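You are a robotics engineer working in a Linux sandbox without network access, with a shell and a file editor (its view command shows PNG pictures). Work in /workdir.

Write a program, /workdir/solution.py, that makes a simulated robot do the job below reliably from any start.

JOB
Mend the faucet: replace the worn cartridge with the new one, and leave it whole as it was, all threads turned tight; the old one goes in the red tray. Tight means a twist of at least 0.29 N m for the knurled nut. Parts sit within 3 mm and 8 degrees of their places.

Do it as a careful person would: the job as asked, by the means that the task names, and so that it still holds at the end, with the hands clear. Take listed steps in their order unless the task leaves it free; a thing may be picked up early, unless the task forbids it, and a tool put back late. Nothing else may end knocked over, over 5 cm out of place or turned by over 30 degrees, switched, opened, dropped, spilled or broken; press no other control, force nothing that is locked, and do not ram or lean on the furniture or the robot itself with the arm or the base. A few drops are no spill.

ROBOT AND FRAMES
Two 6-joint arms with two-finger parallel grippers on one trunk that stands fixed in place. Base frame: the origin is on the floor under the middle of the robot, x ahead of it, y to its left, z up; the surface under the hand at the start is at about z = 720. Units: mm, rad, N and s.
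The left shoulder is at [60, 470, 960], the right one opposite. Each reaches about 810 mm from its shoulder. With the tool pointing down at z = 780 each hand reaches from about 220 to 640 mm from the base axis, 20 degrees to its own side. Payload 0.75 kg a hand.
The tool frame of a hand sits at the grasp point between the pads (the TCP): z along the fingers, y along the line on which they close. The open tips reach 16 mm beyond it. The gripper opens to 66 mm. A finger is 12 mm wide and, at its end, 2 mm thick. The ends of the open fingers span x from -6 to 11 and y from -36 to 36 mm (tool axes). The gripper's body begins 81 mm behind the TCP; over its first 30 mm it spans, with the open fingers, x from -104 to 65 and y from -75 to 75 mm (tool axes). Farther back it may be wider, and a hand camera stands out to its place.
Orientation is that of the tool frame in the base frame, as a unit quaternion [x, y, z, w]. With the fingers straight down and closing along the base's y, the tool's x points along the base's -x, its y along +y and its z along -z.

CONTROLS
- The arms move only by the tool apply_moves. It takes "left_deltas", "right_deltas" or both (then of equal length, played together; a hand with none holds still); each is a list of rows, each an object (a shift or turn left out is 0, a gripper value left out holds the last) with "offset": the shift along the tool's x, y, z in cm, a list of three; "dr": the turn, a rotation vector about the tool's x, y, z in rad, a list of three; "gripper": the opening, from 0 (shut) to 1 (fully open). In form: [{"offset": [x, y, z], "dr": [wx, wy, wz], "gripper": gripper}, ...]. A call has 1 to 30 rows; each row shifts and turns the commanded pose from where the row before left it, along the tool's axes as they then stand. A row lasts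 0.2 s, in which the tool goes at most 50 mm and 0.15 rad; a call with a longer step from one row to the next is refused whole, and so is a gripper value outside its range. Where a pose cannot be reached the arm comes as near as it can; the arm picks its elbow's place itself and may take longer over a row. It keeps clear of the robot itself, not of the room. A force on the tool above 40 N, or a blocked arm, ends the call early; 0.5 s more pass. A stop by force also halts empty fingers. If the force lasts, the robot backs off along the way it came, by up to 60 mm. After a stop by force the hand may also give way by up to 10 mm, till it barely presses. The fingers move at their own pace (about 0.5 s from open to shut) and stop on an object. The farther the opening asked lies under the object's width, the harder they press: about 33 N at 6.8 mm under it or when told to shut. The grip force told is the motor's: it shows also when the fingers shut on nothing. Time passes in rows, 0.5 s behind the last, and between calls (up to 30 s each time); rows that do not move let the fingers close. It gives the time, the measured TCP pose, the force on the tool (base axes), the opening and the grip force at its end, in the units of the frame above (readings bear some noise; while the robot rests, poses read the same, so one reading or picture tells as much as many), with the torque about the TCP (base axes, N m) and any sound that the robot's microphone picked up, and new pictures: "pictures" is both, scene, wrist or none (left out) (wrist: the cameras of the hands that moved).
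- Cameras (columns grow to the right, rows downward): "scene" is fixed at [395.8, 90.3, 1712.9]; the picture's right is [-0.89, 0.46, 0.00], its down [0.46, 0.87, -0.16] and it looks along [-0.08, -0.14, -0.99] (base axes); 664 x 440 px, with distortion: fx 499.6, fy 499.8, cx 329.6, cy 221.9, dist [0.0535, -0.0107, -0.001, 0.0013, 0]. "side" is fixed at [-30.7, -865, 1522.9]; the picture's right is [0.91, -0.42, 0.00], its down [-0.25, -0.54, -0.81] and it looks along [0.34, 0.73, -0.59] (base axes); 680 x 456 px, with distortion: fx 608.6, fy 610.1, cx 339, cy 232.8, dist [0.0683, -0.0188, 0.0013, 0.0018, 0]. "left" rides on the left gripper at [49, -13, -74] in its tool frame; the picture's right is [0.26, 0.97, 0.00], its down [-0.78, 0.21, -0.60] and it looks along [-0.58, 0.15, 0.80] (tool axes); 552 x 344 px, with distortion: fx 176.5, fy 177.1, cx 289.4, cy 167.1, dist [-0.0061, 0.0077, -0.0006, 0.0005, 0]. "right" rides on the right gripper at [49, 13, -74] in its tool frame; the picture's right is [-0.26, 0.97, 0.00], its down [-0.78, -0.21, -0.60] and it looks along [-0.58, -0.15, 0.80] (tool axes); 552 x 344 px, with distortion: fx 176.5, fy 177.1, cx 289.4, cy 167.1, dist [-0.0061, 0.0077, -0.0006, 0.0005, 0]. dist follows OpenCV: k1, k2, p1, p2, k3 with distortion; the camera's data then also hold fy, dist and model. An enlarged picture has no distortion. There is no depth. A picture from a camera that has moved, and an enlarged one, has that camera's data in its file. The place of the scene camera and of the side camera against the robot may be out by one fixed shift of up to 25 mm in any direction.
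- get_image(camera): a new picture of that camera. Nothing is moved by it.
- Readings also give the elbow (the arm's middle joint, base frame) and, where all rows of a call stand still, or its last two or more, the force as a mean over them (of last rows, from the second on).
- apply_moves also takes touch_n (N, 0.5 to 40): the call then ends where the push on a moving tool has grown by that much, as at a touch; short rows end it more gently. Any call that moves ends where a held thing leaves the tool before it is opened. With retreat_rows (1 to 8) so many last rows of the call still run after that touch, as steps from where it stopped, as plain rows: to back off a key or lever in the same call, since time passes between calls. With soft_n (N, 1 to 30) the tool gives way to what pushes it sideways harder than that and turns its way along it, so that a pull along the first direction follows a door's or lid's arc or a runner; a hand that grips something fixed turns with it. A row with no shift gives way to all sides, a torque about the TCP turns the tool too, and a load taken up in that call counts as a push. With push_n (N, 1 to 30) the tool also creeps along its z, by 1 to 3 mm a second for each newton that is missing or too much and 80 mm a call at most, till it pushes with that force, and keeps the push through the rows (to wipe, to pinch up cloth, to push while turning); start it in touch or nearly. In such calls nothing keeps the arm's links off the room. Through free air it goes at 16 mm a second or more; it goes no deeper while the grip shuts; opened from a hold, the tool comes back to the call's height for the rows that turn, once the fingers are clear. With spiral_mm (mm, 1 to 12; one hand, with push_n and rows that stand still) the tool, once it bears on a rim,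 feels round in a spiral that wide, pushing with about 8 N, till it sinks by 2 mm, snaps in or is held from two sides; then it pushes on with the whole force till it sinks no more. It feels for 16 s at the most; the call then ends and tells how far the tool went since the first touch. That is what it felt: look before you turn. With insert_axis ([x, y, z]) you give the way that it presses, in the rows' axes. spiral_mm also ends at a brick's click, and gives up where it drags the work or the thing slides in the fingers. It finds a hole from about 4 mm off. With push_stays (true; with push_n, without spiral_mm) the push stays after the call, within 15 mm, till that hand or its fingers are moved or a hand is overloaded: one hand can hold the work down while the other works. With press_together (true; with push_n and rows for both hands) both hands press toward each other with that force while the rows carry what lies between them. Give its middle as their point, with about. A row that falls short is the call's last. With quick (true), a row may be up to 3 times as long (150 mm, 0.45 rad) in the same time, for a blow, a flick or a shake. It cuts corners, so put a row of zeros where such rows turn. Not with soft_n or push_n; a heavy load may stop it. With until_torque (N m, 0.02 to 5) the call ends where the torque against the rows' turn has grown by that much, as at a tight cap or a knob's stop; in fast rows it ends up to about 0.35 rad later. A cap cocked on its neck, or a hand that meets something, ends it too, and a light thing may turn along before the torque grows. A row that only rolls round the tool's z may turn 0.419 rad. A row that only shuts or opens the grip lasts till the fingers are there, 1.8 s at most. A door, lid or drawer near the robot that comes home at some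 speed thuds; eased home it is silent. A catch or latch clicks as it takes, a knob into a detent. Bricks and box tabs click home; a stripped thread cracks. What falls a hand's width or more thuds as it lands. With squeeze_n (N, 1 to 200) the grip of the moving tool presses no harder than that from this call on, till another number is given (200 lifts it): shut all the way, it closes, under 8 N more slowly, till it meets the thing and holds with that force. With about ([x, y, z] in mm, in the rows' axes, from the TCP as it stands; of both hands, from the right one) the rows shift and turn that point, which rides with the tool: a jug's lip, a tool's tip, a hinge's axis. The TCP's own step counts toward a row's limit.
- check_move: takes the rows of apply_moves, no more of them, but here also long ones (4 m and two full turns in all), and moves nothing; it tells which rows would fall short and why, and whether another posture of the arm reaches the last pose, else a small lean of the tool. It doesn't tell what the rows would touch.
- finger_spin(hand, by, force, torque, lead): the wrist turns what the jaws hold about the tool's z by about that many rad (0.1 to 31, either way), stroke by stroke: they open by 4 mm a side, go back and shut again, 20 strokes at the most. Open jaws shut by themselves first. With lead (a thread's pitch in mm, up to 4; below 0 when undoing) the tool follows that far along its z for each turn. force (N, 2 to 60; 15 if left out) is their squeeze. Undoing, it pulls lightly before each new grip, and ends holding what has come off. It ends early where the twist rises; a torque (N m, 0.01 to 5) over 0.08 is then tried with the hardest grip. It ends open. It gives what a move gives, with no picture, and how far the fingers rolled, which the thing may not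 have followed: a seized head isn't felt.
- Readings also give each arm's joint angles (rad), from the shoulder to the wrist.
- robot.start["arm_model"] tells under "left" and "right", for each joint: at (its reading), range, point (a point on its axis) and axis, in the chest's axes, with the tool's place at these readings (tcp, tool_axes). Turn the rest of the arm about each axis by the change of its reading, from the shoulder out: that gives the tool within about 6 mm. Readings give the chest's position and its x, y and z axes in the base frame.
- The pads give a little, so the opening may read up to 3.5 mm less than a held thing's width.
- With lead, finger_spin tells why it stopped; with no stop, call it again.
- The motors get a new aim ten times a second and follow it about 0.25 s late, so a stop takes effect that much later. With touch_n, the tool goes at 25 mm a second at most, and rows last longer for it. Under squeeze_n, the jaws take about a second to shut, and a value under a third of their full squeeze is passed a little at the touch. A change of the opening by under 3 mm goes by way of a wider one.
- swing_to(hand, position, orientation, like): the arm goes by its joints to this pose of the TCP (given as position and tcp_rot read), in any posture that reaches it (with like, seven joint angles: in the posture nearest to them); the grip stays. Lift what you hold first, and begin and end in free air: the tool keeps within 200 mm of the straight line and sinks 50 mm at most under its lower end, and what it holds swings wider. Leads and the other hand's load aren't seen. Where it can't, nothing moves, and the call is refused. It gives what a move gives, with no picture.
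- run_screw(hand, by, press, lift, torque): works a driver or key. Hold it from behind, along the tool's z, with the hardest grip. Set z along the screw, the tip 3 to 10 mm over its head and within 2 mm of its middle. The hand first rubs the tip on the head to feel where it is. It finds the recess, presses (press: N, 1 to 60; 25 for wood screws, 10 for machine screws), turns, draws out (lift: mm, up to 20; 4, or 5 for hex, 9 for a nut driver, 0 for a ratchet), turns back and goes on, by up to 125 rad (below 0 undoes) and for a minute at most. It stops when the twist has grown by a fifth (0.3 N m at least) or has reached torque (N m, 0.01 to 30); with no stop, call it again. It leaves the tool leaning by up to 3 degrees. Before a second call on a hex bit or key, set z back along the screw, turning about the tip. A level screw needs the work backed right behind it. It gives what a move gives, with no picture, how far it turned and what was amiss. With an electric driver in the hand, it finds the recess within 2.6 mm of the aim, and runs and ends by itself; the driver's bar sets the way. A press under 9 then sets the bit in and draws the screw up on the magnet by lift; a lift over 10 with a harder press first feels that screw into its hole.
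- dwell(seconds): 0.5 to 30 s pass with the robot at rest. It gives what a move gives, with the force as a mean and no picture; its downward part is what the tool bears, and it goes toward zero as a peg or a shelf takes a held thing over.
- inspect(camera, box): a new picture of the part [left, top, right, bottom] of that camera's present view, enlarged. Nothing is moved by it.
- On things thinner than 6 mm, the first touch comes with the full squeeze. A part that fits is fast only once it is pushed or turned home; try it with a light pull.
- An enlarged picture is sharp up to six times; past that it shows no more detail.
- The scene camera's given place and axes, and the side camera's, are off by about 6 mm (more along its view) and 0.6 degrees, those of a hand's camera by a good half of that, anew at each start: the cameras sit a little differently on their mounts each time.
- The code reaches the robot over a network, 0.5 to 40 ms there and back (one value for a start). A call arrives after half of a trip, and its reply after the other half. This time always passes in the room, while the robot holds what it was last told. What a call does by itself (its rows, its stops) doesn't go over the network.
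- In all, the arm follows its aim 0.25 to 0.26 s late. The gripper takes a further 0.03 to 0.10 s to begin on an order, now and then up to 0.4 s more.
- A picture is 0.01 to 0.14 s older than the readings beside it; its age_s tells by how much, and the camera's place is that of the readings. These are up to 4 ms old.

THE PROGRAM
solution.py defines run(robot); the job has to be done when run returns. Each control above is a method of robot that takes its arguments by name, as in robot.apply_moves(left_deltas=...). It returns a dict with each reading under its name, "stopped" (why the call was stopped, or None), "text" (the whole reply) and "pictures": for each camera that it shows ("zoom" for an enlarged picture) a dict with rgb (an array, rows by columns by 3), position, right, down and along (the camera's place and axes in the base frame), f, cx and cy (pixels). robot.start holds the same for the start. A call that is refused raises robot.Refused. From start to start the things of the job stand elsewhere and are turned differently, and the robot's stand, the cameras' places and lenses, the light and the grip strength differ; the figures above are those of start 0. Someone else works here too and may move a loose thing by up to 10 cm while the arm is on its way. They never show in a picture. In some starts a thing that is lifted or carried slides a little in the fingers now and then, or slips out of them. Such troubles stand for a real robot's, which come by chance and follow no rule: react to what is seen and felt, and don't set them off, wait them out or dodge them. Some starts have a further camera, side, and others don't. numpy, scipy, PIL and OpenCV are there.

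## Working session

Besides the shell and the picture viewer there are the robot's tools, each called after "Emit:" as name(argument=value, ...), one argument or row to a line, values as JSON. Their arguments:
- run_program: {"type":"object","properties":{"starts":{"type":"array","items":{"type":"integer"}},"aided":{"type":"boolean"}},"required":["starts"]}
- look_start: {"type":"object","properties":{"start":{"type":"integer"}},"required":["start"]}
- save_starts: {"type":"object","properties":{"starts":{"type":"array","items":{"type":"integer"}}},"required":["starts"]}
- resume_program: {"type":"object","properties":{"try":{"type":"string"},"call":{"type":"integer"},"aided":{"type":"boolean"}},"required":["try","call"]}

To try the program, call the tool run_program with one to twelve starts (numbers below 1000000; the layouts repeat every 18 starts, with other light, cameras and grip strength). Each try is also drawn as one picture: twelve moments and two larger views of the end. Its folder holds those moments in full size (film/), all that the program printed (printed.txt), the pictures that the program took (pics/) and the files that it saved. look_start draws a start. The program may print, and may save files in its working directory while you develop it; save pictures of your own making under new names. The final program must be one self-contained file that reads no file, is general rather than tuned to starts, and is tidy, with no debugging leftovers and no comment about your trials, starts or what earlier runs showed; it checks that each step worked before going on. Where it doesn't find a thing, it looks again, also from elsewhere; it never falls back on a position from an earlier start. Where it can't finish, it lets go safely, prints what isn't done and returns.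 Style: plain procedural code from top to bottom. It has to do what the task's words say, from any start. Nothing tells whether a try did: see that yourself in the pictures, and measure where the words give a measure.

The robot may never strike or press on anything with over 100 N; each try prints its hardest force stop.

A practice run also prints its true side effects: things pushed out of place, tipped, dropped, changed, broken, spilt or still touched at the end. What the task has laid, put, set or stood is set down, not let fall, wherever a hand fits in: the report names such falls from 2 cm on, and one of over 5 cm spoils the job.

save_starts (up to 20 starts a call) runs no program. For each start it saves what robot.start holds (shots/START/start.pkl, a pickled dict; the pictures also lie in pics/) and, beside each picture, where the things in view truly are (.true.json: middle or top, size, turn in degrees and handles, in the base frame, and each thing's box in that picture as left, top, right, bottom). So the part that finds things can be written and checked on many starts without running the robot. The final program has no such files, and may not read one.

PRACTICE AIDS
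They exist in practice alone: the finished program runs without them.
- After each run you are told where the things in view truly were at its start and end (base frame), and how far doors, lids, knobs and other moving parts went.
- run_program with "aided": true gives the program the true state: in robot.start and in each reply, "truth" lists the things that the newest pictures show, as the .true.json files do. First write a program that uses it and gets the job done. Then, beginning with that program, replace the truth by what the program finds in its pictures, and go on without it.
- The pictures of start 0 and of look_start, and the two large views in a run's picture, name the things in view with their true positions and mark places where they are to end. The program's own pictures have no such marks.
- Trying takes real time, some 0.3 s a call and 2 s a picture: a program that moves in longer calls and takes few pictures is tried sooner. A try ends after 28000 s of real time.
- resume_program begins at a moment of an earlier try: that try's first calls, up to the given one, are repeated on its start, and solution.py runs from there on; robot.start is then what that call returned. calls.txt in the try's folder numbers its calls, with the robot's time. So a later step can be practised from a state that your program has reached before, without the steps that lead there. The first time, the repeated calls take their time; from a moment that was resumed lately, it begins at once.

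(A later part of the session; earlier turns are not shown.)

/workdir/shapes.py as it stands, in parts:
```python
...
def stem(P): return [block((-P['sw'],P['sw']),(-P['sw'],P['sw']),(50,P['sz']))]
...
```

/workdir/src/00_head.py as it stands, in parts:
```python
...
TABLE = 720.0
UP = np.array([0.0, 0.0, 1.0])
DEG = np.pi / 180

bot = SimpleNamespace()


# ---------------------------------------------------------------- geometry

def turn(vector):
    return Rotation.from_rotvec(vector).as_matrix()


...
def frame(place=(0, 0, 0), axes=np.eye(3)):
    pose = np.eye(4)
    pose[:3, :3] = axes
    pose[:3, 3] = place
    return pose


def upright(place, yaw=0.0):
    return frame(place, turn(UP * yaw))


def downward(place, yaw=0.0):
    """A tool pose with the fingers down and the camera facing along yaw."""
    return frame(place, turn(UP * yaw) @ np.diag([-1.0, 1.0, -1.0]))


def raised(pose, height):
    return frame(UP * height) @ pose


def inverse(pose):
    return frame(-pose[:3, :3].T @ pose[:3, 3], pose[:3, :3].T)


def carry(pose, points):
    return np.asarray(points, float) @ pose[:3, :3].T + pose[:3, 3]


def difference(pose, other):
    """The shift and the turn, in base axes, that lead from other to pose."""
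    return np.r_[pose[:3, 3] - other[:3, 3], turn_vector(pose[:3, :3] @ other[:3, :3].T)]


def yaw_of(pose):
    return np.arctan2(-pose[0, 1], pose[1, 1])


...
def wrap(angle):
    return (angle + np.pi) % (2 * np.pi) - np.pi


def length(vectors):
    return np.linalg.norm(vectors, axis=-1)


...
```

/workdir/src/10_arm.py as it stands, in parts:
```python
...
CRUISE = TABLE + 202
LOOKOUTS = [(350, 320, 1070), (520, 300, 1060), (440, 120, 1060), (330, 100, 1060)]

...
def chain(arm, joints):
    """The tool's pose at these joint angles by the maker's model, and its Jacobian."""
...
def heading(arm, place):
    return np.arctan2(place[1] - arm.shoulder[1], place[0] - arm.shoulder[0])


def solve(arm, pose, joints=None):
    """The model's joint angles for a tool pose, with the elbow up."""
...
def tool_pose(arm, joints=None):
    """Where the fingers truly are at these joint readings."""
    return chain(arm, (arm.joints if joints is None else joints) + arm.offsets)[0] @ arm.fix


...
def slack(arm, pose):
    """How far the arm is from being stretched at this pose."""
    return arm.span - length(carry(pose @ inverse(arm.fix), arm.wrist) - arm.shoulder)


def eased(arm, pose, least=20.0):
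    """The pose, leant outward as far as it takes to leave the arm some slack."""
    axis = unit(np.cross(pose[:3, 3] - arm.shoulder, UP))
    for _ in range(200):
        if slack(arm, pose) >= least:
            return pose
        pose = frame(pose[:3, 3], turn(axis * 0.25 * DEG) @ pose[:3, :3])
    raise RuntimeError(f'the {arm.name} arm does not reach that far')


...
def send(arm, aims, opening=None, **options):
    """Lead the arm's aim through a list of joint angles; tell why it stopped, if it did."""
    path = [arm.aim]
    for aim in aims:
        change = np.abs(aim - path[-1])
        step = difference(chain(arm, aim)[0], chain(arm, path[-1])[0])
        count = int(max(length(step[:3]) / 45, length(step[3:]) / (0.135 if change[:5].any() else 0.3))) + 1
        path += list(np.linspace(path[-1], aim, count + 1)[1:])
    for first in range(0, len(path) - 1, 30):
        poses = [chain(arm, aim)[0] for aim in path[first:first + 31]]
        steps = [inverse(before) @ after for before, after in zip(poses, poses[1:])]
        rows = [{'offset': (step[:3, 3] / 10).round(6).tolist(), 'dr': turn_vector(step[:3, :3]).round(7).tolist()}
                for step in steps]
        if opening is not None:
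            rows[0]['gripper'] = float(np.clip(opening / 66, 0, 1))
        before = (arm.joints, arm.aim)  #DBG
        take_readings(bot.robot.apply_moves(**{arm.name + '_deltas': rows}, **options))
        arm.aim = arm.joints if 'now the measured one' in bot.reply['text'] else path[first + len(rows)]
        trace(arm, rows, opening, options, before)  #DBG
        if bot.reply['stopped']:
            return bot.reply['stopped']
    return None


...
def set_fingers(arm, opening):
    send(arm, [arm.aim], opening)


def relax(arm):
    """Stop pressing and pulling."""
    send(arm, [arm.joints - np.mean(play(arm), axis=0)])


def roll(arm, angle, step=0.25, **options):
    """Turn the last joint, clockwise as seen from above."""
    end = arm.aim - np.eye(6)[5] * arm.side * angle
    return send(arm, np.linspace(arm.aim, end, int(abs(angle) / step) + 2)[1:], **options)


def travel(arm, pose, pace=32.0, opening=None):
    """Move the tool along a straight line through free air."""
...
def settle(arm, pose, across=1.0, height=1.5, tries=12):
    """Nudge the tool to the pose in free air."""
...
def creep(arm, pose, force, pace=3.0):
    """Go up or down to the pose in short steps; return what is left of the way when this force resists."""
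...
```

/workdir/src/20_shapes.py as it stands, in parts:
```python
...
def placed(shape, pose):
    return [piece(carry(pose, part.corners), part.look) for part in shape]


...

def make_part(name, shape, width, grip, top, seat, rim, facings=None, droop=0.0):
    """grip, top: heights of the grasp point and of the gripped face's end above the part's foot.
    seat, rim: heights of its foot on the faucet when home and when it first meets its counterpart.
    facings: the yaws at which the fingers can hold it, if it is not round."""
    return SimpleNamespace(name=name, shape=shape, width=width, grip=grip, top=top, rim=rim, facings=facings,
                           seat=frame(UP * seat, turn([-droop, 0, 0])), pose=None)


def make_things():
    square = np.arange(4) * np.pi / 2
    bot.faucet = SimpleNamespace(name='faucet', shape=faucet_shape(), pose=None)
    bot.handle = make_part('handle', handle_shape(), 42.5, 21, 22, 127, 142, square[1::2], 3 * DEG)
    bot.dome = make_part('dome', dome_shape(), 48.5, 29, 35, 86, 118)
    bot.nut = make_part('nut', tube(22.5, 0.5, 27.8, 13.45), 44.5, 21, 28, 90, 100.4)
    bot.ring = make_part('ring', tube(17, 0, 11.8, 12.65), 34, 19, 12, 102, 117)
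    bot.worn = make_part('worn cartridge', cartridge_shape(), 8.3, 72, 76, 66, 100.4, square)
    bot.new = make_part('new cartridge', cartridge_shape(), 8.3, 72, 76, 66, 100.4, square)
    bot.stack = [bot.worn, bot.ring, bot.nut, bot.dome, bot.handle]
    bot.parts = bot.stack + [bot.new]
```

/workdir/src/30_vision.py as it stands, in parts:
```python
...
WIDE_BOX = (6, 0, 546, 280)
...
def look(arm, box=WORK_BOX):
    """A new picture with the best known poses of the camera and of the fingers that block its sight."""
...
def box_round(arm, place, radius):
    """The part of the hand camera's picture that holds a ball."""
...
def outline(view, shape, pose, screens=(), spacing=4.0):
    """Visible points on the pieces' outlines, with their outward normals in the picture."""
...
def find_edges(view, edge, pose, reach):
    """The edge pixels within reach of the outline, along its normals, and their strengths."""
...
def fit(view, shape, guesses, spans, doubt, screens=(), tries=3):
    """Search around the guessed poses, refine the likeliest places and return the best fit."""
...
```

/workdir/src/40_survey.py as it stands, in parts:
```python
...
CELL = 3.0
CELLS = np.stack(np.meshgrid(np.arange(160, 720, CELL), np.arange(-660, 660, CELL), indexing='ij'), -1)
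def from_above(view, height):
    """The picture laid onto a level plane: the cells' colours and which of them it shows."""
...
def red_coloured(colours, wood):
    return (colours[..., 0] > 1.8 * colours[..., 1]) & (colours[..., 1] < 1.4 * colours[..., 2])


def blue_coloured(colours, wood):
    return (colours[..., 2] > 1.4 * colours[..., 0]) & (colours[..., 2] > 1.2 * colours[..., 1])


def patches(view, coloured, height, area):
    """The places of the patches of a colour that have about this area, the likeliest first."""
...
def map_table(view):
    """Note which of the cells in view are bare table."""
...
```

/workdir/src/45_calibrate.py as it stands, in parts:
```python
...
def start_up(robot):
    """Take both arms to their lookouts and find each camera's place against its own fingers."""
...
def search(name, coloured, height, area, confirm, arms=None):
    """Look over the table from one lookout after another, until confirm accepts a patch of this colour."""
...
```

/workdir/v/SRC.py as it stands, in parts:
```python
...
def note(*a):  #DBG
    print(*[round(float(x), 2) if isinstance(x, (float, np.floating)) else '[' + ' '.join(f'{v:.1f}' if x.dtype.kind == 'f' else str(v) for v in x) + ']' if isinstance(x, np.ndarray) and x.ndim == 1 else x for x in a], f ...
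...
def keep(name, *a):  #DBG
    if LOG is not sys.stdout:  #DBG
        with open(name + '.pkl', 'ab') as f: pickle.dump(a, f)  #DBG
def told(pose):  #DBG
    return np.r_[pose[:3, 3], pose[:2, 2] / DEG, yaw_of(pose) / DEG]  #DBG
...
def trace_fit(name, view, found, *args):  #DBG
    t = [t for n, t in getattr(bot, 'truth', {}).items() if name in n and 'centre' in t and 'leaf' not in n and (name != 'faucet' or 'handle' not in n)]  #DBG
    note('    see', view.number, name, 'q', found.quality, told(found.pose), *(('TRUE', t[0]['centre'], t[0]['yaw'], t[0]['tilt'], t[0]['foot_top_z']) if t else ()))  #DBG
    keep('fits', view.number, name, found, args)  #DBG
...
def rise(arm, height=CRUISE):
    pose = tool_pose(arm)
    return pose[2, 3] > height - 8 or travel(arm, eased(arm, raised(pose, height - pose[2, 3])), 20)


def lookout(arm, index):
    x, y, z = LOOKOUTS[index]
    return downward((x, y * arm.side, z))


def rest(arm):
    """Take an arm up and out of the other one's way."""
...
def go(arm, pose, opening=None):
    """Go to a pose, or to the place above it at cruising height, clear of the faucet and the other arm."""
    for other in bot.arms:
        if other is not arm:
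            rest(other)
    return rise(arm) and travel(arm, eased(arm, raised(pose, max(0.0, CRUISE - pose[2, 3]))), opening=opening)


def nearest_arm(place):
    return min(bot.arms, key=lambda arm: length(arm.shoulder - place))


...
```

View /workdir/v/a.png

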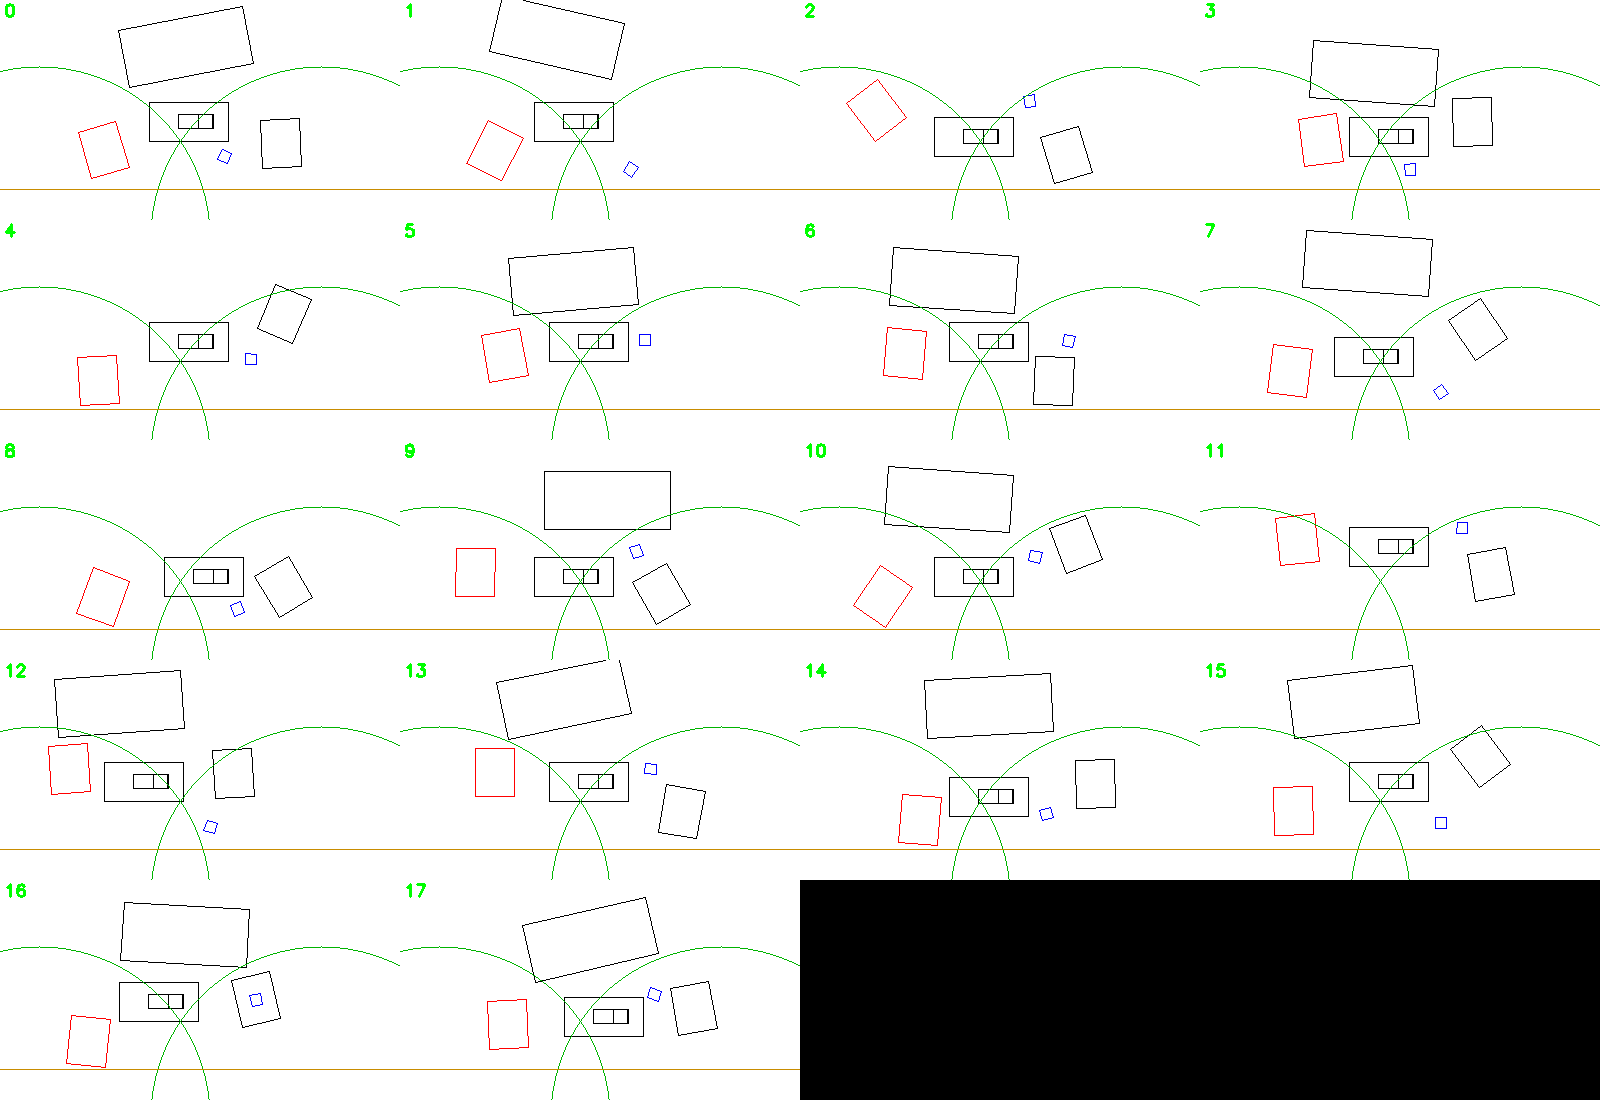

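```bash
cd /workdir && cp -r src old/src2 && python3 - <<'E'
import re
def sub(f,a,b):
    t=open(f).read(); assert t.count(a)==1,(f,a,t.count(a)); open(f,'w').write(t.replace(a,b))
sub('src/10_arm.py','(330, 100, 1060)]','(270, 110, 1060)]')
sub('src/10_arm.py',"""        if bot.reply['stopped']:
            return bot.reply['stopped']
""","""        if arm.part and (arm.width < arm.part.width / 2 or 'left the tool' in (bot.reply['stopped'] or '')):
            raise Mishap(f'the {arm.part.name} slipped out of the fingers')
        if bot.reply['stopped']:
            return bot.reply['stopped']
""")
sub('src/10_arm.py',"raise RuntimeError(","raise Mishap(")
sub('src/45_calibrate.py',"raise RuntimeError(","raise Mishap(")
sub('src/00_head.py',"bot = SimpleNamespace()\n","""bot = SimpleNamespace()


class Mishap(Exception):
    \"\"\"A step did not work.\"\"\"
""")
open('src/10_arm.py','a').write('''def wiggle(arm, radius, twist):
    """Circle and twist the wrist's aim, so that a lightly pressed part finds its way."""
    rates = chain(arm, arm.joints + arm.offsets)[1][[0, 1, 5], 3:]
    rows = np.arange(1, 31)
    swell = np.interp(rows, [0, 3, 25, 30], [0, 0.6, 1, 0])
    shifts = swell * np.array([radius * np.cos(0.65 * rows), radius * np.sin(0.65 * rows), twist * np.sin(0.4 * rows)])
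    send(arm, arm.aim + np.c_[np.zeros((30, 3)), np.linalg.solve(rates, shifts).T])


''')
sub('src/40_survey.py',"""    return (colours[..., 2] > 1.4 * colours[..., 0]) & (colours[..., 2] > 1.2 * colours[..., 1])
""","""    tint = colours / wood
    return ndimage.binary_closing(tint[..., 2] > 1.85 * tint[..., 0], iterations=2)
""")
sub('src/20_shapes.py','''def make_part(name, shape, width, grip, top, seat, rim, facings=None, droop=0.0):''','''def make_part(name, shape, width, grip, top, seat, rim, facings=(0,), droop=0.0):''')
sub('src/20_shapes.py','''facings: the yaws at which the fingers can hold it, if it is not round.''','''facings: the yaws, in degrees, at which the fingers can hold it, the best first; a round part has one.''')
sub('src/20_shapes.py','''    square = np.arange(4) * np.pi / 2
''','''    square = (0, 90, -90, 180)
''')
sub('src/20_shapes.py','square[1::2]','(90, -90)')
E
cat > src/50_seeing.py <<'E'
# ------------------------------------------------------------ keeping track of things

def level(pose, height=0.0):
    """The upright pose that shares with this one the point at a height on its axis."""
    return upright(carry(pose, UP * height) - UP * height, yaw_of(pose))


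def screens_for(view, thing):
    """The solids that may hide a thing in a picture."""
    arm = view.arm
    screens = [(other.shape, other.pose) for other in [bot.faucet] + bot.stack if other not in (thing, arm.part)]
    return screens + ([(arm.part.shape, view.tool @ arm.held)] if arm.part not in (None, thing) else [])


def see(view, thing, spans=(4, 4, 3), yaws=(0,)):
    """Renew the pose of the faucet or of a standing part; tell whether the picture shows it there."""
    guesses = [level(thing.pose) @ upright((0, 0, 0), yaw * DEG) for yaw in yaws]
    tilt = 0.05 if thing is bot.handle else 0.005
    found = fit(view, thing.shape, guesses, spans, [50, 50, 5, tilt, tilt, 0.3], screens_for(view, thing))
    trace_fit(thing.name, view, found, guesses, spans, screens_for(view, thing))  #DBG
    if found.quality < 0.45:
        return False
    if thing is bot.faucet:
        for part in bot.stack:
            part.pose = found.pose @ inverse(thing.pose) @ part.pose
    thing.pose = found.pose
    return True


def see_held(view):
    """Renew the pose of a part in the fingers, where it can slide and pivot."""
    arm = view.arm
    shape = placed(arm.part.shape, arm.held)
    guesses = [view.tool @ frame(axes=turn([0, pivot * DEG, 0])) for pivot in (0, -4, 4, -8, 8)]
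    found = fit(view, shape, guesses, (4, 4, 5), [5, 0.3, 5, 0.005, 0.1, 0.03], screens_for(view, arm.part))
    note('    held', view.number, arm.part.name, 'q', found.quality, difference(inverse(view.tool) @ found.pose, np.eye(4)) * [1, 1, 1, 57, 57, 57]); trace_fit(arm.part.name, view, SimpleNamespace(**{**vars(found), 'pose': found.pose @ arm.held, 'edge': SimpleNamespace(**{**vars(found.edge), 'points': carry(inverse(arm.held), found.edge.points)})}), [view.tool @ arm.held], 'held', screens_for(view, arm.part))  #DBG
    if found.quality > 0.45:
        arm.held = inverse(view.tool) @ found.pose @ arm.held
    return found.quality > 0.45


def see_lug(view, part):
    """Turn a cartridge's pose by quarter turns so that its lug lies where the picture shows it."""
    poses = [part.pose @ upright((0, 0, 0), quarter * np.pi / 2) for quarter in range(4)]
    scores = []
    for pose in poses:
        edge = outline(view, part.shape[-1:], pose, [(part.shape[:-1], pose)], 1.5)
        scores.append(find_edges(view, edge, pose, 2)[1].sum() / (len(edge.points) + 3) if len(edge.points) else 0)
    part.pose = poses[np.argmax(scores)]
    note('    lug', np.array(scores) * 10, told(part.pose))  #DBG
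    return max(scores) > sorted(scores)[-2] + 0.1


def look_down(arm, place, radius, height=CRUISE):
    """Go above a place and take a picture of what lies round it."""
    go(arm, downward((*place[:2], height), heading(arm, place)))
    return look(arm, box_round(arm, place, radius))


def find_faucet(arm):
    for span, height in ((6, CRUISE), (25, CRUISE + 50), (110, CRUISE + 120)):
        view = look_down(arm, bot.faucet.pose[:3, 3] + UP * 50, 100 + span, height)
        if see(view, bot.faucet, (span, span, 2), range(-(span // 20) * 6, span // 20 * 6 + 1, 6)):
            return view
    raise Mishap('the faucet is out of sight')


def sight_part(arm, part, place, span):
    """Tell whether a part stands on the table within span of a place, and renew its pose if so."""
    known, part.pose = part.pose, upright((*place[:2], TABLE))
    yaws = {1: [0], 2: range(0, 360, 6), 4: range(0, 90, 15)}[len(part.facings)]
    if (see(look_down(arm, part.pose[:3, 3] + UP * 20, 50 + span + 50 * (part is bot.handle), CRUISE + span), part, (span, span, 0), yaws)):
        view = look_down(arm, part.pose[:3, 3] + UP * 30, 45 + 50 * (part is bot.handle))
        if see(view, part, (3, 3, 6), yaws) and (len(part.facings) < 4 or see_lug(view, part)):
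            return True
    part.pose = known
    return False


def find_part(part):
    """Renew the pose of a part, wherever it has got to."""
    if part in bot.stack:
        arm = nearest_arm(part.pose[:3, 3])
        if not see(find_faucet(arm), part, (3, 3, 5)):
            raise Mishap(f'the {part.name} is not on the faucet')
        return
    if part.pose is not None:
        place = part.pose[:3, 3]
        if any(sight_part(nearest_arm(place), part, place, span) for span in (15, 115)):
            return
    search(part.name, blue_coloured, 40, 38 * 38, lambda place: sight_part(nearest_arm(place), part, place, 25))


E
cat > src/55_handling.py <<'E'
# ------------------------------------------------------------------ handling parts

def facing_out(arm, part, pose):
    """A round part may stand at any yaw: take the one that suits the arm."""
    if len(part.facings) > 1:
        return pose
    return pose @ upright((0, 0, 0), heading(arm, pose[:3, 3]) - yaw_of(pose))


def tool_for(arm, pose):
    """The tool's pose that brings the held part to a pose."""
    return facing_out(arm, arm.part, pose) @ inverse(arm.held)


def choose_hold(arm, part, goals):
    """The tool's pose in a part's frame that leaves the arm slack where the part is and where it is to go."""
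    touch = (part.grip - 16.7 + part.top) / 2
    stands = [raised(facing_out(arm, part, level(pose)), 20) for pose in [part.pose] + goals]
    options = []
    for rank, facing in enumerate(part.facings):
        for lean in range(-16, 17):
            hold = downward(UP * touch, facing * DEG) @ frame(axes=turn([0, lean * DEG, 0])) @ frame((-2.5, 0, touch - part.grip))
            cost = abs(lean) + 25 * rank
            for tool in [stand @ hold for stand in stands]:
                cost += max(0, 22 - slack(arm, tool)) + 500 * (abs(wrap(heading(arm, carry(tool, arm.wrist)) - yaw_of(tool))) > 2.7)
            options.append((cost, len(options), hold))
    return min(options)[2]


def grasp(arm, part, hold):
    """Lower the open fingers round a part, looking on the way, and shut them."""
    def goal(height):
        return raised(facing_out(arm, part, level(part.pose, part.grip)) @ hold, height)

    go(arm, goal(0), min(66, part.width + 22))
    travel(arm, eased(arm, goal(part.top - part.grip + 32), 8), 16)
    for height in (part.top - part.grip + 21, 4):
        if not see(look(arm), part):
            raise Mishap(f'the {part.name} is no longer where it was')
        settle(arm, eased(arm, goal(height), 4), 2.5, 50, 5)
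        creep(arm, eased(arm, goal(height), 4), 3.0, 6.0)
    see(look(arm), part, (2, 2, 2))
    if creep(arm, goal(1), 3.0) > 3:
        raise Mishap(f'the fingers do not get down round the {part.name}')
    settle(arm, goal(0), 0.8, 2.0, 6)
    shut_on(arm, part)


def shut_on(arm, part):
    set_fingers(arm, 0)
    if abs(arm.width - part.width) > 2.5:
        raise Mishap(f'the fingers missed the {part.name}')
    arm.part, arm.held = part, inverse(tool_pose(arm)) @ part.pose
    if len(part.facings) == 1:
        arm.held = arm.held @ upright((0, 0, 0), yaw_of(tool_pose(arm)) - yaw_of(part.pose))


def let_go(arm):
    part, arm.part = arm.part, None
    part.pose = tool_pose(arm) @ arm.held
    relax(arm)
    set_fingers(arm, arm.width + 16)


def lift(arm, height, force):
    """Draw the tool straight up; tell whether it got there."""
    return creep(arm, eased(arm, raised(tool_pose(arm), height), 4), force, 4.0) < 1


def pick_up(arm, part, to_faucet=False):
    note('== pick_up', arm.name, part.name, bot.reply['t'])  #DBG
    on_faucet = part in bot.stack
    goals = [raised(bot.faucet.pose, part.rim)] if on_faucet or to_faucet else []
    grasp(arm, part, choose_hold(arm, part, goals))
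    if on_faucet:
        draw_off(arm)
    rise(arm)
    see_held(look(arm))


def draw_off(arm):
    """Lift the held part off the faucet, till it is clear of the cartridge's stem."""
    part = arm.part
    top = raised(tool_pose(arm), part.rim + 4 - part.seat[2, 3])
    for _ in range(3):
        if creep(arm, eased(arm, top, 4), 14.0, 4.0) < 1:
            break
        wiggle(arm, 3.0, 2 * DEG)
    else:
        raise Mishap(f'the {part.name} does not come off')
    if part is not bot.worn:
        lift(arm, max(1, 142 - part.rim), 6.0)
    bot.stack.remove(part)


def room_for(part):
    """For each cell, how much room the fingers would have round the part if it stood there."""
    room = ndimage.distance_transform_edt(np.pad(bot.bare, 1))[1:-1, 1:-1] * CELL
    bulks = [(carry(bot.faucet.pose, (0, along, 0)), size - part.grip) for along, size in ((0, 125), (110, 70), (180, 70))]
    bulks += [(other.pose[:3, 3], 30) for other in bot.parts if other is not part and other.pose is not None]
    for place, size in bulks:
        room = np.minimum(room, length(CELLS - place[:2]) - size)
    if part is bot.handle:
        room = np.minimum(room, ndimage.shift(room, -60 / CELL * bot.faucet.pose[:2, 1], order=1) + 15)
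    return room


def free_spot(arm, shared):
    """Carry the held part to a bare place, which both arms reach if it is shared and only this one if not."""
    own, other = [length(CELLS - each.shoulder[:2]) for each in sorted(bot.arms, key=lambda each: each is not arm)]
    allowed = (np.maximum(own, other) < 555) if shared else (own > 270) & (own < 510) & (other > 625)
    for _ in range(6):
        room = room_for(arm.part)
        merit = np.minimum(room, 80) - 0.08 * (np.maximum(own, other) if shared else length(CELLS - bot.faucet.pose[:2, 3]))
        cell = np.unravel_index(np.where(allowed & (room > 42), merit, -1e9).argmax(), room.shape)
        note('   spot', CELLS[cell], room[cell]); keep('bare', bot.bare.copy(), room, CELLS[cell])  #DBG
        if not allowed[cell]:
            survey(arm)
            continue
        spot = upright((*CELLS[cell], TABLE), yaw_of(bot.faucet.pose))
        go(arm, tool_for(arm, spot))
        map_table(look(arm, WIDE_BOX))
        if room_for(arm.part)[cell] > max(40, min(room[cell], 80) - 12):
            return spot
    raise Mishap(f'there is no free place for the {arm.part.name}')


def survey(arm):
    for index in range(len(LOOKOUTS)):
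        go(arm, lookout(arm, index))
        map_table(look(arm, WIDE_BOX))


def hover(arm, spot):
    """Bring the held part just above a spot."""
    go(arm, tool_for(arm, spot))
    see_held(look(arm))
    travel(arm, tool_for(arm, raised(spot, 25)), 16)


def put_down(arm, spot):
    """Lower the held part until it stands, and leave it there."""
    note('== put_down', arm.name, arm.part.name, bot.reply['t'], told(spot))  #DBG
    part = arm.part
    see_held(look(arm))
    settle(arm, tool_for(arm, raised(spot, 20)), 3.0, 50, 4)
    if not 1 < creep(arm, tool_for(arm, raised(spot, -15)), 2.0) < 27:
        raise Mishap(f'the {part.name} found no level ground')
    let_go(arm)
    see(look(arm), part)
    lift(arm, part.top - part.grip + 20, 6.0)
    rise(arm)


def park(arm, shared=False):
    spot = free_spot(arm, shared)
    hover(arm, spot)
    put_down(arm, spot)


def fetch(arm, part, to_faucet):
    """Get a part into this hand; what lies out of its reach, the other hand passes on by way of the table."""
    find_part(part)
    if part not in bot.stack and length((part.pose[:3, 3] - arm.shoulder)[:2]) > 570 or part in bot.stack and arm is not nearest_arm(part.pose[:3, 3]):
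        giver = nearest_arm(part.pose[:3, 3])
        if giver is not arm:
            pick_up(giver, part)
            park(giver, shared=True)
            sight_part(arm, part, part.pose[:3, 3], 15)
    pick_up(arm, part, to_faucet)


E
cat > src/60_job.py <<'E'
# ------------------------------------------------------------------------ the job

def height_on_faucet(pose):
    return carry(inverse(bot.faucet.pose), pose[:3, 3])[2]


def lower_onto_faucet(arm, depth):
    """Line the held part up by sight, then let it feel its way down till its foot is at this height."""
    part = arm.part
    note('== lower', arm.name, part.name, bot.reply['t'])  #DBG

    def goal(height):
        return eased(arm, tool_for(arm, bot.faucet.pose @ frame(UP * height)), 4)

    def measure():
        view = look(arm)
        if not (see_held(view) and see(view, bot.faucet)):
            raise Mishap(f'the {part.name} could not be lined up with the faucet')

    go(arm, goal(0))
    measure()
    clear = part.rim + 12 if part is bot.new else 152
    travel(arm, goal(clear + 5), 12)
    settle(arm, goal(clear), 1.5, 50, 6)
    creep(arm, goal(part.rim + 7), 2.0, 5.0)
    measure()
    settle(arm, goal(part.rim + 6), 0.4, 4.0, 8)
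    creep(arm, goal(part.rim - 4), 1.5, 1.5)
    for size in (2, 3, 4.5, 6, 8, 0):
        height = height_on_faucet(tool_pose(arm) @ arm.held)
        left = creep(arm, raised(tool_pose(arm), depth - 2 - height), 1.5 + size / 8)
        note('   feel', size, 'left', left, told(inverse(bot.faucet.pose) @ tool_pose(arm) @ arm.held))  #DBG
        if left < 5:
            return
        if size:
            wiggle(arm, size, size * DEG)
    measure()  #DBG
    raise Mishap(f'the {part.name} did not go into its place')


def put_on(part):
    arm = nearest_arm(bot.faucet.pose[:3, 3])
    fetch(arm, part, True)
    lower_onto_faucet(arm, part.seat[2, 3] + 4 * (part in (bot.nut, bot.dome)))
    creep(arm, raised(tool_pose(arm), -10), 8.0 if part in (bot.dome, bot.handle) else 3.0)
    note('   pressed', told(inverse(bot.faucet.pose) @ tool_pose(arm) @ arm.held))  #DBG
    let_go(arm)
    bot.stack.append(part)
    view = look(arm)
    see(view, bot.faucet)
    see(view, part)
    note('   SEATED', part.name, told(inverse(bot.faucet.pose) @ part.pose))  #DBG
    if part is not bot.nut:
        lift(arm, part.top - part.grip + 20, 6.0)


def roll_to(arm, angle, **options):
    """Roll the last joint to an angle, counted clockwise from the middle of its range."""
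    return roll(arm, angle + arm.side * arm.aim[5], **options)


def nut_pose(arm, height=0.0):
    """The tool's pose, at its present yaw, that puts the last joint's axis on the nut's."""
    place = bot.nut.pose[:3, 3] + UP * (bot.nut.grip + height + arm.fix[2, 3])
    return downward(place, yaw_of(tool_pose(arm) @ inverse(arm.fix))) @ arm.fix


def reach_for_nut(arm):
    find_part(bot.nut)
    travel(arm, eased(arm, nut_pose(arm, 45), 6), 16, 62)
    see(look(arm), bot.nut)
    settle(arm, eased(arm, nut_pose(arm, 35), 4), 2.5, 50, 5)
    creep(arm, nut_pose(arm, 3), 3.0, 6.0)


def regrip_nut(arm, angle):
    """With the fingers open round the nut, roll them to an angle, centre them and shut them."""
    roll_to(arm, angle)
    view = look(arm)
    if not (see(view, bot.faucet) and see(view, bot.nut, (2, 2, 3))):
        raise Mishap('the nut is out of sight')
    note('   NUT', told(inverse(bot.faucet.pose) @ bot.nut.pose))  #DBG
    settle(arm, nut_pose(arm, 1), 0.7, 2.5, 8)
    shut_on(arm, bot.nut)


def undo_nut(arm):
    note('== undo', bot.reply['t'])  #DBG
    limit = arm.roll_limit - 0.2
    reach_for_nut(arm)
    for stroke in range(9):
        regrip_nut(arm, limit)
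        relax(arm)
        roll_to(arm, -limit)
        if stroke >= 4 and lift(arm, 6, 6.0):
            draw_off(arm)
            return
        let_go(arm)
    raise Mishap('the nut does not come off')


def twist(arm):
    return abs(bot.reply[arm.name + '_wrist_torque'][2])


def tighten_nut(arm):
    note('== tighten', bot.reply['t'])  #DBG
    limit = arm.roll_limit - 0.2
    for stroke in range(8):
        regrip_nut(arm, -limit)
        creep(arm, raised(tool_pose(arm), -5), 1.5)
        if roll_to(arm, limit - 0.6, step=0.2, until_torque=0.2):
            for _ in range(25):
                if twist(arm) > 0.58 or -arm.side * arm.aim[5] > limit:
                    break
                roll(arm, 3 * DEG)
        tight = twist(arm) > 0.58
        let_go(arm)
        if tight:
            view = look(arm)
            see(view, bot.faucet)
            see(view, bot.nut)
            note('   SEATED', 'tight', told(inverse(bot.faucet.pose) @ bot.nut.pose))  #DBG
            lift(arm, 28, 6.0)
            return
    raise Mishap('the nut does not get tight')


def take_off(part):
    arm = nearest_arm(bot.faucet.pose[:3, 3])
    if part is bot.nut:
        undo_nut(arm)
    else:
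        fetch(arm, part, False)
    park(arm)


def over_tray(arm, spot):
    colours, shown = from_above(look(arm, WIDE_BOX), 4)
    near = shown & (length(CELLS - spot[:2, 3]) < 42)
    note('   over tray', near.sum(), red_coloured(colours[near], None).mean())  #DBG
    return near.sum() > 50 and red_coloured(colours[near], None).mean() > 0.9


def note_tray(place):
    arm = nearest_arm(place)
    go(arm, downward((*place[:2], CRUISE + 130), heading(arm, place)))
    places = patches(look(arm, WIDE_BOX), red_coloured, 10, 130 * 160)
    bot.tray = upright(places[0] + UP * 4) if places else None
    note('   tray', place, places)  #DBG
    return bool(places)


def discard_worn():
    search('red tray', red_coloured, 10, 130 * 160, note_tray, bot.arms[::-1])
    arm = nearest_arm(bot.tray[:3, 3])
    fetch(arm, bot.worn, False)
    hover(arm, bot.tray)
    if not over_tray(arm, bot.tray):
        raise Mishap('the red tray is no longer where it was')
    put_down(arm, bot.tray)


def run(robot):
    keep('start', robot.start)  #DBG
    try:
        start_up(robot)
        search('faucet', plate_coloured, 12, 130 * 150, study_faucet)
        arm = nearest_arm(bot.faucet.pose[:3, 3])
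        survey(arm)
        for part in (bot.handle, bot.dome, bot.nut, bot.ring):
            take_off(part)
        discard_worn()
        for part in (bot.new, bot.ring, bot.nut, bot.dome, bot.handle):
            put_on(part)
            if part is bot.nut:
                tighten_nut(arm)
        rest(arm)
        print('done')
    except Exception as trouble:
        note(traceback.format_exc())  #DBG
        print('not done:', trouble)
E
python3 s3.py | grep -v '^ *\[' | awk 'NR%4==1||NR%4==0' ; python3 build.py; grep -h "tight\|until_torque" runs/009_start0/printed.txt | head -5
```

```text
1 [445.0, -36.0] [348.0, 283.0] [285.0, -169.0]
     281,-160 | - | - | - | - | - | - | -
2 [395.0, -36.0] [483.0, 345.0] [513.0, -166.0]
     505,-160 | 505,-158 | 511,-165 | - | - | 506,-154 | - | -
3 [395.0, -86.0] [383.0, 197.0] [284.0, -101.0]
     281,-102 | - | - | - | 286,-95 | - | - | -
4 [445.0, -86.0] [315.0, 272.0] [386.0, -237.0]
     380,-223 | 385,-221 | - | 381,-232 | 386,-223 | - | - | -
8 [395.0, -136.0] [326.0, 256.0] [287.0, -191.0]
     295,-190 | - | - | 295,-204 | 313,-174 | - | - | 377,-39
11 [495.0, -86.0] [517.0, 275.0] [556.0, -274.0]
     546,-258 | - | 548,-268 | 545,-267 | - | 555,-251 | - | -
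12 [445.0, 64.0] [486.0, 369.0] [293.0, -103.0]
     291,-98 | - | - | 412,97 467,50 | 296,-97 | - | - | -
16 [445.0, 14.0] [311.0, 306.0] [450.0, -254.0]
     - | 441,-253 | 448,-261 | 444,-264 | 437,-258 | - | - | -
```

Emit:
run_program(
  starts=[0,2,8,11,12,16],
  aided=true,
)

```text
start 0: the program ran to its end; ended at 882 s after 833 calls; force stops 0; side effects: none; picture: runs/020_start0/film.png
truly, at the start (base frame, mm): new cartridge middle [328.0, -149.0, 758.0], turned -115.0 degrees; faucet handle middle [445.0, -52.0, 862.0], turned -90.0 degrees; dome cover middle [445.0, -86.0, 826.0], turned -90.0 degrees; scrap top [351.0, 254.0, 724.0], turned -74.0 degrees; white tray middle [371.0, -336.0, 728.0], turned -87.0 degrees; spare faucet middle [445.0, -30.0, 770.0], turned -90.0 degrees; red tray middle [351.0, 254.0, 728.0], turned -74.0 degrees; faucet leaflet middle [693.0, -21.0, 853.0], turned -79.0 degrees
truly, at the end (base frame, mm): new cartridge middle [444.0, -86.0, 824.0], turned -92.0 degrees; faucet handle middle [445.0, -53.0, 863.0], turned -89.0 degrees; dome cover middle [445.0, -86.0, 826.0], turned -92.0 degrees; worn cartridge middle [347.0, 253.0, 762.0], turned -91.0 degrees; scrap top [351.0, 254.0, 724.0], turned -74.0 degrees; white tray middle [371.0, -336.0, 728.0], turned -87.0 degrees; red tray middle [351.0, 254.0, 728.0], turned -74.0 degrees; side rail middle [440.0, 561.0, 742.0], turned 0.0 degrees; spare faucet middle [445.0, -31.0, 770.0], turned -90.0 degrees
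truly, parts that move: green welcome box left inner wall turns from 90 (shut) to 0 (open) degrees: 0 at the start, 0 to 0 on the way, 0 at the end; green welcome box left lid wing turns from 90 (shut) to 0 (open) degrees: 0 at the start, 0 to 0 on the way, 0 at the end; green welcome box left wall top turns from 90 (shut) to 0 (open) degrees: 0 at the start, 0 to 0 on the way, 0 at the end; green welcome box left back ear turns from 90 (shut) to 0 (open) degrees: 0 at the start, 0 to 0 on the way, 0 at the end; green welcome box left outer wall turns from 90 (shut) to 0 (open) degrees: -0 at the start, -0 to -0 on the way, -0 at the end
done

start 2: the program ran to its end; ended at 508 s after 456 calls; force stops 0; side effects: none; picture: runs/020_start2/film.png
truly, at the start (base frame, mm): new cartridge middle [513.0, -166.0, 758.0], turned -83.0 degrees; faucet handle middle [395.0, -2.0, 862.0], turned -90.0 degrees; dome cover middle [395.0, -36.0, 826.0], turned -90.0 degrees; scrap top [483.0, 345.0, 724.0], turned -52.0 degrees; spare faucet middle [395.0, 20.0, 770.0], turned -90.0 degrees; red tray middle [483.0, 345.0, 728.0], turned -52.0 degrees; white tray middle [333.0, -288.0, 728.0], turned -73.0 degrees
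truly, at the end (base frame, mm): new cartridge middle [513.0, -167.0, 758.0], turned -83.0 degrees; pressure ring middle [331.0, -472.0, 726.0], turned -132.0 degrees; faucet handle middle [510.0, -285.0, 737.0], turned -90.0 degrees; knurled nut middle [490.0, -425.0, 734.0], turned -109.0 degrees; dome cover middle [259.0, -130.0, 739.0], turned -80.0 degrees; spare faucet middle [395.0, 19.0, 770.0], turned -90.0 degrees; faucet leaflet middle [700.0, -40.0, 853.0], turned -85.0 degrees; white tray middle [333.0, -288.0, 728.0], turned -73.0 degrees; red tray middle [483.0, 345.0, 728.0], turned -52.0 degrees; side rail middle [390.0, 611.0, 742.0], turned 0.0 degrees
truly, parts that move: green welcome box left inner wall turns from 90 (shut) to 0 (open) degrees: 0 at the start, 0 to 0 on the way, 0 at the end; green welcome box left lid wing turns from 90 (shut) to 0 (open) degrees: 0 at the start, 0 to 0 on the way, 0 at the end; green welcome box left back ear turns from 90 (shut) to 0 (open) degrees: 0 at the start, 0 to 0 on the way, 0 at the end; green welcome box left wall top turns from 90 (shut) to 0 (open) degrees: 0 at the start, 0 to 0 on the way, 0 at the end; green welcome box left outer wall turns from 90 (shut) to 0 (open) degrees: -0 at the start, -0 to -0 on the way, -0 at the end; green welcome box left front ear turns from 90 (shut) to 0 (open) degrees: -0 at the start, -0 to -0 on the way, -0 at the end; green welcome box back wall turns from 90 (shut) to 0 (open) degrees: -0 at the start, -0 to -0 on the way, -0 at the end
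not done: the fingers do not get down round the new cartridge

start 8: the program ran to its end; ended at 335 s after 270 calls; force stops 0; side effects: mx nut is still touched; picture: runs/020_start8/film.png
truly, at the start (base frame, mm): new cartridge middle [287.0, -191.0, 758.0], turned -69.0 degrees; faucet handle middle [395.0, -102.0, 862.0], turned -90.0 degrees; dome cover middle [395.0, -136.0, 826.0], turned -90.0 degrees; scrap top [326.0, 256.0, 724.0], turned -110.0 degrees; spare faucet middle [395.0, -80.0, 770.0], turned -90.0 degrees; white tray middle [360.0, -346.0, 728.0], turned -59.0 degrees; red tray middle [326.0, 256.0, 728.0], turned -110.0 degrees
truly, at the end (base frame, mm): new cartridge middle [287.0, -191.0, 758.0], turned -69.0 degrees; pressure ring middle [392.0, -140.0, 828.0], turned -90.0 degrees; faucet handle middle [538.0, -354.0, 737.0], turned -89.0 degrees; knurled nut middle [239.0, -261.0, 752.0], turned -66.0 degrees; dome cover middle [239.0, -131.0, 739.0], turned -73.0 degrees; worn cartridge middle [391.0, -140.0, 824.0], turned -90.0 degrees; scrap top [326.0, 256.0, 724.0], turned -110.0 degrees; white tray middle [360.0, -346.0, 728.0], turned -59.0 degrees; spare faucet middle [394.0, -84.0, 770.0], turned -92.0 degrees; red tray middle [326.0, 256.0, 728.0], turned -110.0 degrees; side rail middle [390.0, 511.0, 742.0], turned 0.0 degrees; side rail middle [390.0, 565.0, 742.0], turned 0.0 degrees; rail board middle [390.0, 600.0, 734.0], turned -90.0 degrees
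truly, parts that move: green welcome box left inner wall turns from 90 (shut) to 0 (open) degrees: 0 at the start, 0 to 0 on the way, 0 at the end; green welcome box left lid wing turns from 90 (shut) to 0 (open) degrees: 0 at the start, 0 to 0 on the way, 0 at the end
not done: the nut found no level ground

start 11: the program ran to its end; ended at 938 s after 840 calls; force stops 0; side effects: none; picture: runs/020_start11/film.png
truly, at the start (base frame, mm): new cartridge middle [556.0, -273.0, 758.0], turned 89.0 degrees; faucet handle middle [495.0, -52.0, 862.0], turned -90.0 degrees; dome cover middle [495.0, -86.0, 826.0], turned -90.0 degrees; scrap top [517.0, 275.0, 724.0], turned -84.0 degrees; spare faucet middle [495.0, -30.0, 770.0], turned -90.0 degrees; white tray middle [402.0, -368.0, 728.0], turned -80.0 degrees; red tray middle [517.0, 275.0, 728.0], turned -84.0 degrees
truly, at the end (base frame, mm): new cartridge middle [489.0, -92.0, 824.0], turned -92.0 degrees; faucet handle middle [492.0, -58.0, 862.0], turned -92.0 degrees; dome cover middle [491.0, -92.0, 826.0], turned -93.0 degrees; worn cartridge middle [521.0, 275.0, 762.0], turned -91.0 degrees; scrap top [517.0, 275.0, 724.0], turned -84.0 degrees; white tray middle [402.0, -368.0, 728.0], turned -80.0 degrees; red tray middle [517.0, 275.0, 728.0], turned -84.0 degrees; spare faucet middle [493.0, -36.0, 770.0], turned -93.0 degrees; side rail middle [490.0, 561.0, 742.0], turned 0.0 degrees
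truly, parts that move: green welcome box left inner wall turns from 90 (shut) to 0 (open) degrees: 0 at the start, 0 to 0 on the way, 0 at the end; green welcome box left wall top turns from 90 (shut) to 0 (open) degrees: 0 at the start, 0 to 0 on the way, 0 at the end; green welcome box left lid wing turns from 90 (shut) to 0 (open) degrees: 0 at the start, 0 to 0 on the way, 0 at the end; green welcome box left back ear turns from 90 (shut) to 0 (open) degrees: 0 at the start, 0 to 0 on the way, 0 at the end; green welcome box left outer wall turns from 90 (shut) to 0 (open) degrees: -0 at the start, -0 to -0 on the way, -0 at the end; green welcome box left front ear turns from 90 (shut) to 0 (open) degrees: -0 at the start, -0 to -0 on the way, -0 at the end; green welcome box back wall turns from 90 (shut) to 0 (open) degrees: -0 at the start, -0 to -0 on the way, -0 at the end
done

start 12: the program ran to its end; ended at 911 s after 831 calls; force stops 0; side effects: none; picture: runs/020_start12/film.png
truly, at the start (base frame, mm): new cartridge middle [293.0, -103.0, 758.0], turned 161.0 degrees; faucet handle middle [445.0, 98.0, 862.0], turned -90.0 degrees; dome cover middle [445.0, 64.0, 826.0], turned -90.0 degrees; scrap top [486.0, 369.0, 724.0], turned -86.0 degrees; red tray middle [486.0, 369.0, 728.0], turned -86.0 degrees; spare faucet middle [445.0, 120.0, 770.0], turned -90.0 degrees; faucet leaflet middle [704.0, 201.0, 853.0], turned -86.0 degrees; white tray middle [472.0, -179.0, 728.0], turned -87.0 degrees
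truly, at the end (base frame, mm): new cartridge middle [439.0, 62.0, 824.0], turned -94.0 degrees; faucet handle middle [443.0, 96.0, 862.0], turned -94.0 degrees; dome cover middle [441.0, 62.0, 826.0], turned -87.0 degrees; scrap top [486.0, 369.0, 724.0], turned -86.0 degrees; red tray middle [486.0, 369.0, 728.0], turned -86.0 degrees; tea packet middle [430.0, -490.0, 731.0], turned -82.0 degrees; white tray middle [472.0, -179.0, 728.0], turned -87.0 degrees; spare faucet middle [444.0, 118.0, 770.0], turned -93.0 degrees; green welcome box left inner wall middle [326.0, -587.0, 721.0], turned to 0.0 degrees (shut 90.0, open 0.0); chocolate packet middle [540.0, -510.0, 728.0], turned -95.0 degrees
truly, parts that move: green welcome box left inner wall turns from 90 (shut) to 0 (open) degrees: 0 at the start, 0 to 0 on the way, 0 at the end
done

start 16: the program ran to its end; ended at 284 s after 214 calls; force stops 0; side effects: none; picture: runs/020_start16/film.png
truly, at the start (base frame, mm): new cartridge middle [450.0, -254.0, 762.0], turned -77.0 degrees; faucet handle middle [445.0, 48.0, 862.0], turned -90.0 degrees; dome cover middle [445.0, 14.0, 826.0], turned -90.0 degrees; scrap top [311.0, 305.0, 724.0], turned -96.0 degrees; spare faucet middle [445.0, 70.0, 770.0], turned -90.0 degrees; white tray middle [451.0, -254.0, 728.0], turned -77.0 degrees; red tray middle [311.0, 305.0, 728.0], turned -96.0 degrees; faucet leaflet middle [666.0, -18.0, 853.0], turned -93.0 degrees
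truly, at the end (base frame, mm): new cartridge middle [450.0, -254.0, 762.0], turned -77.0 degrees; pressure ring middle [453.0, 25.0, 828.0], turned -78.0 degrees; faucet handle middle [535.0, 318.0, 737.0], turned -89.0 degrees; knurled nut middle [452.0, 25.0, 828.0], turned -4.0 degrees; dome cover middle [297.0, 119.0, 739.0], turned -96.0 degrees; worn cartridge middle [452.0, 25.0, 824.0], turned -78.0 degrees; scrap top [311.0, 305.0, 724.0], turned -96.0 degrees; spare faucet middle [444.0, 80.0, 770.0], turned -81.0 degrees; faucet leaflet middle [666.0, -18.0, 853.0], turned -93.0 degrees; white tray middle [451.0, -254.0, 728.0], turned -77.0 degrees; red tray middle [311.0, 305.0, 728.0], turned -96.0 degrees; tea packet middle [430.0, -540.0, 731.0], turned -82.0 degrees
not done: the nut is out of sight
```

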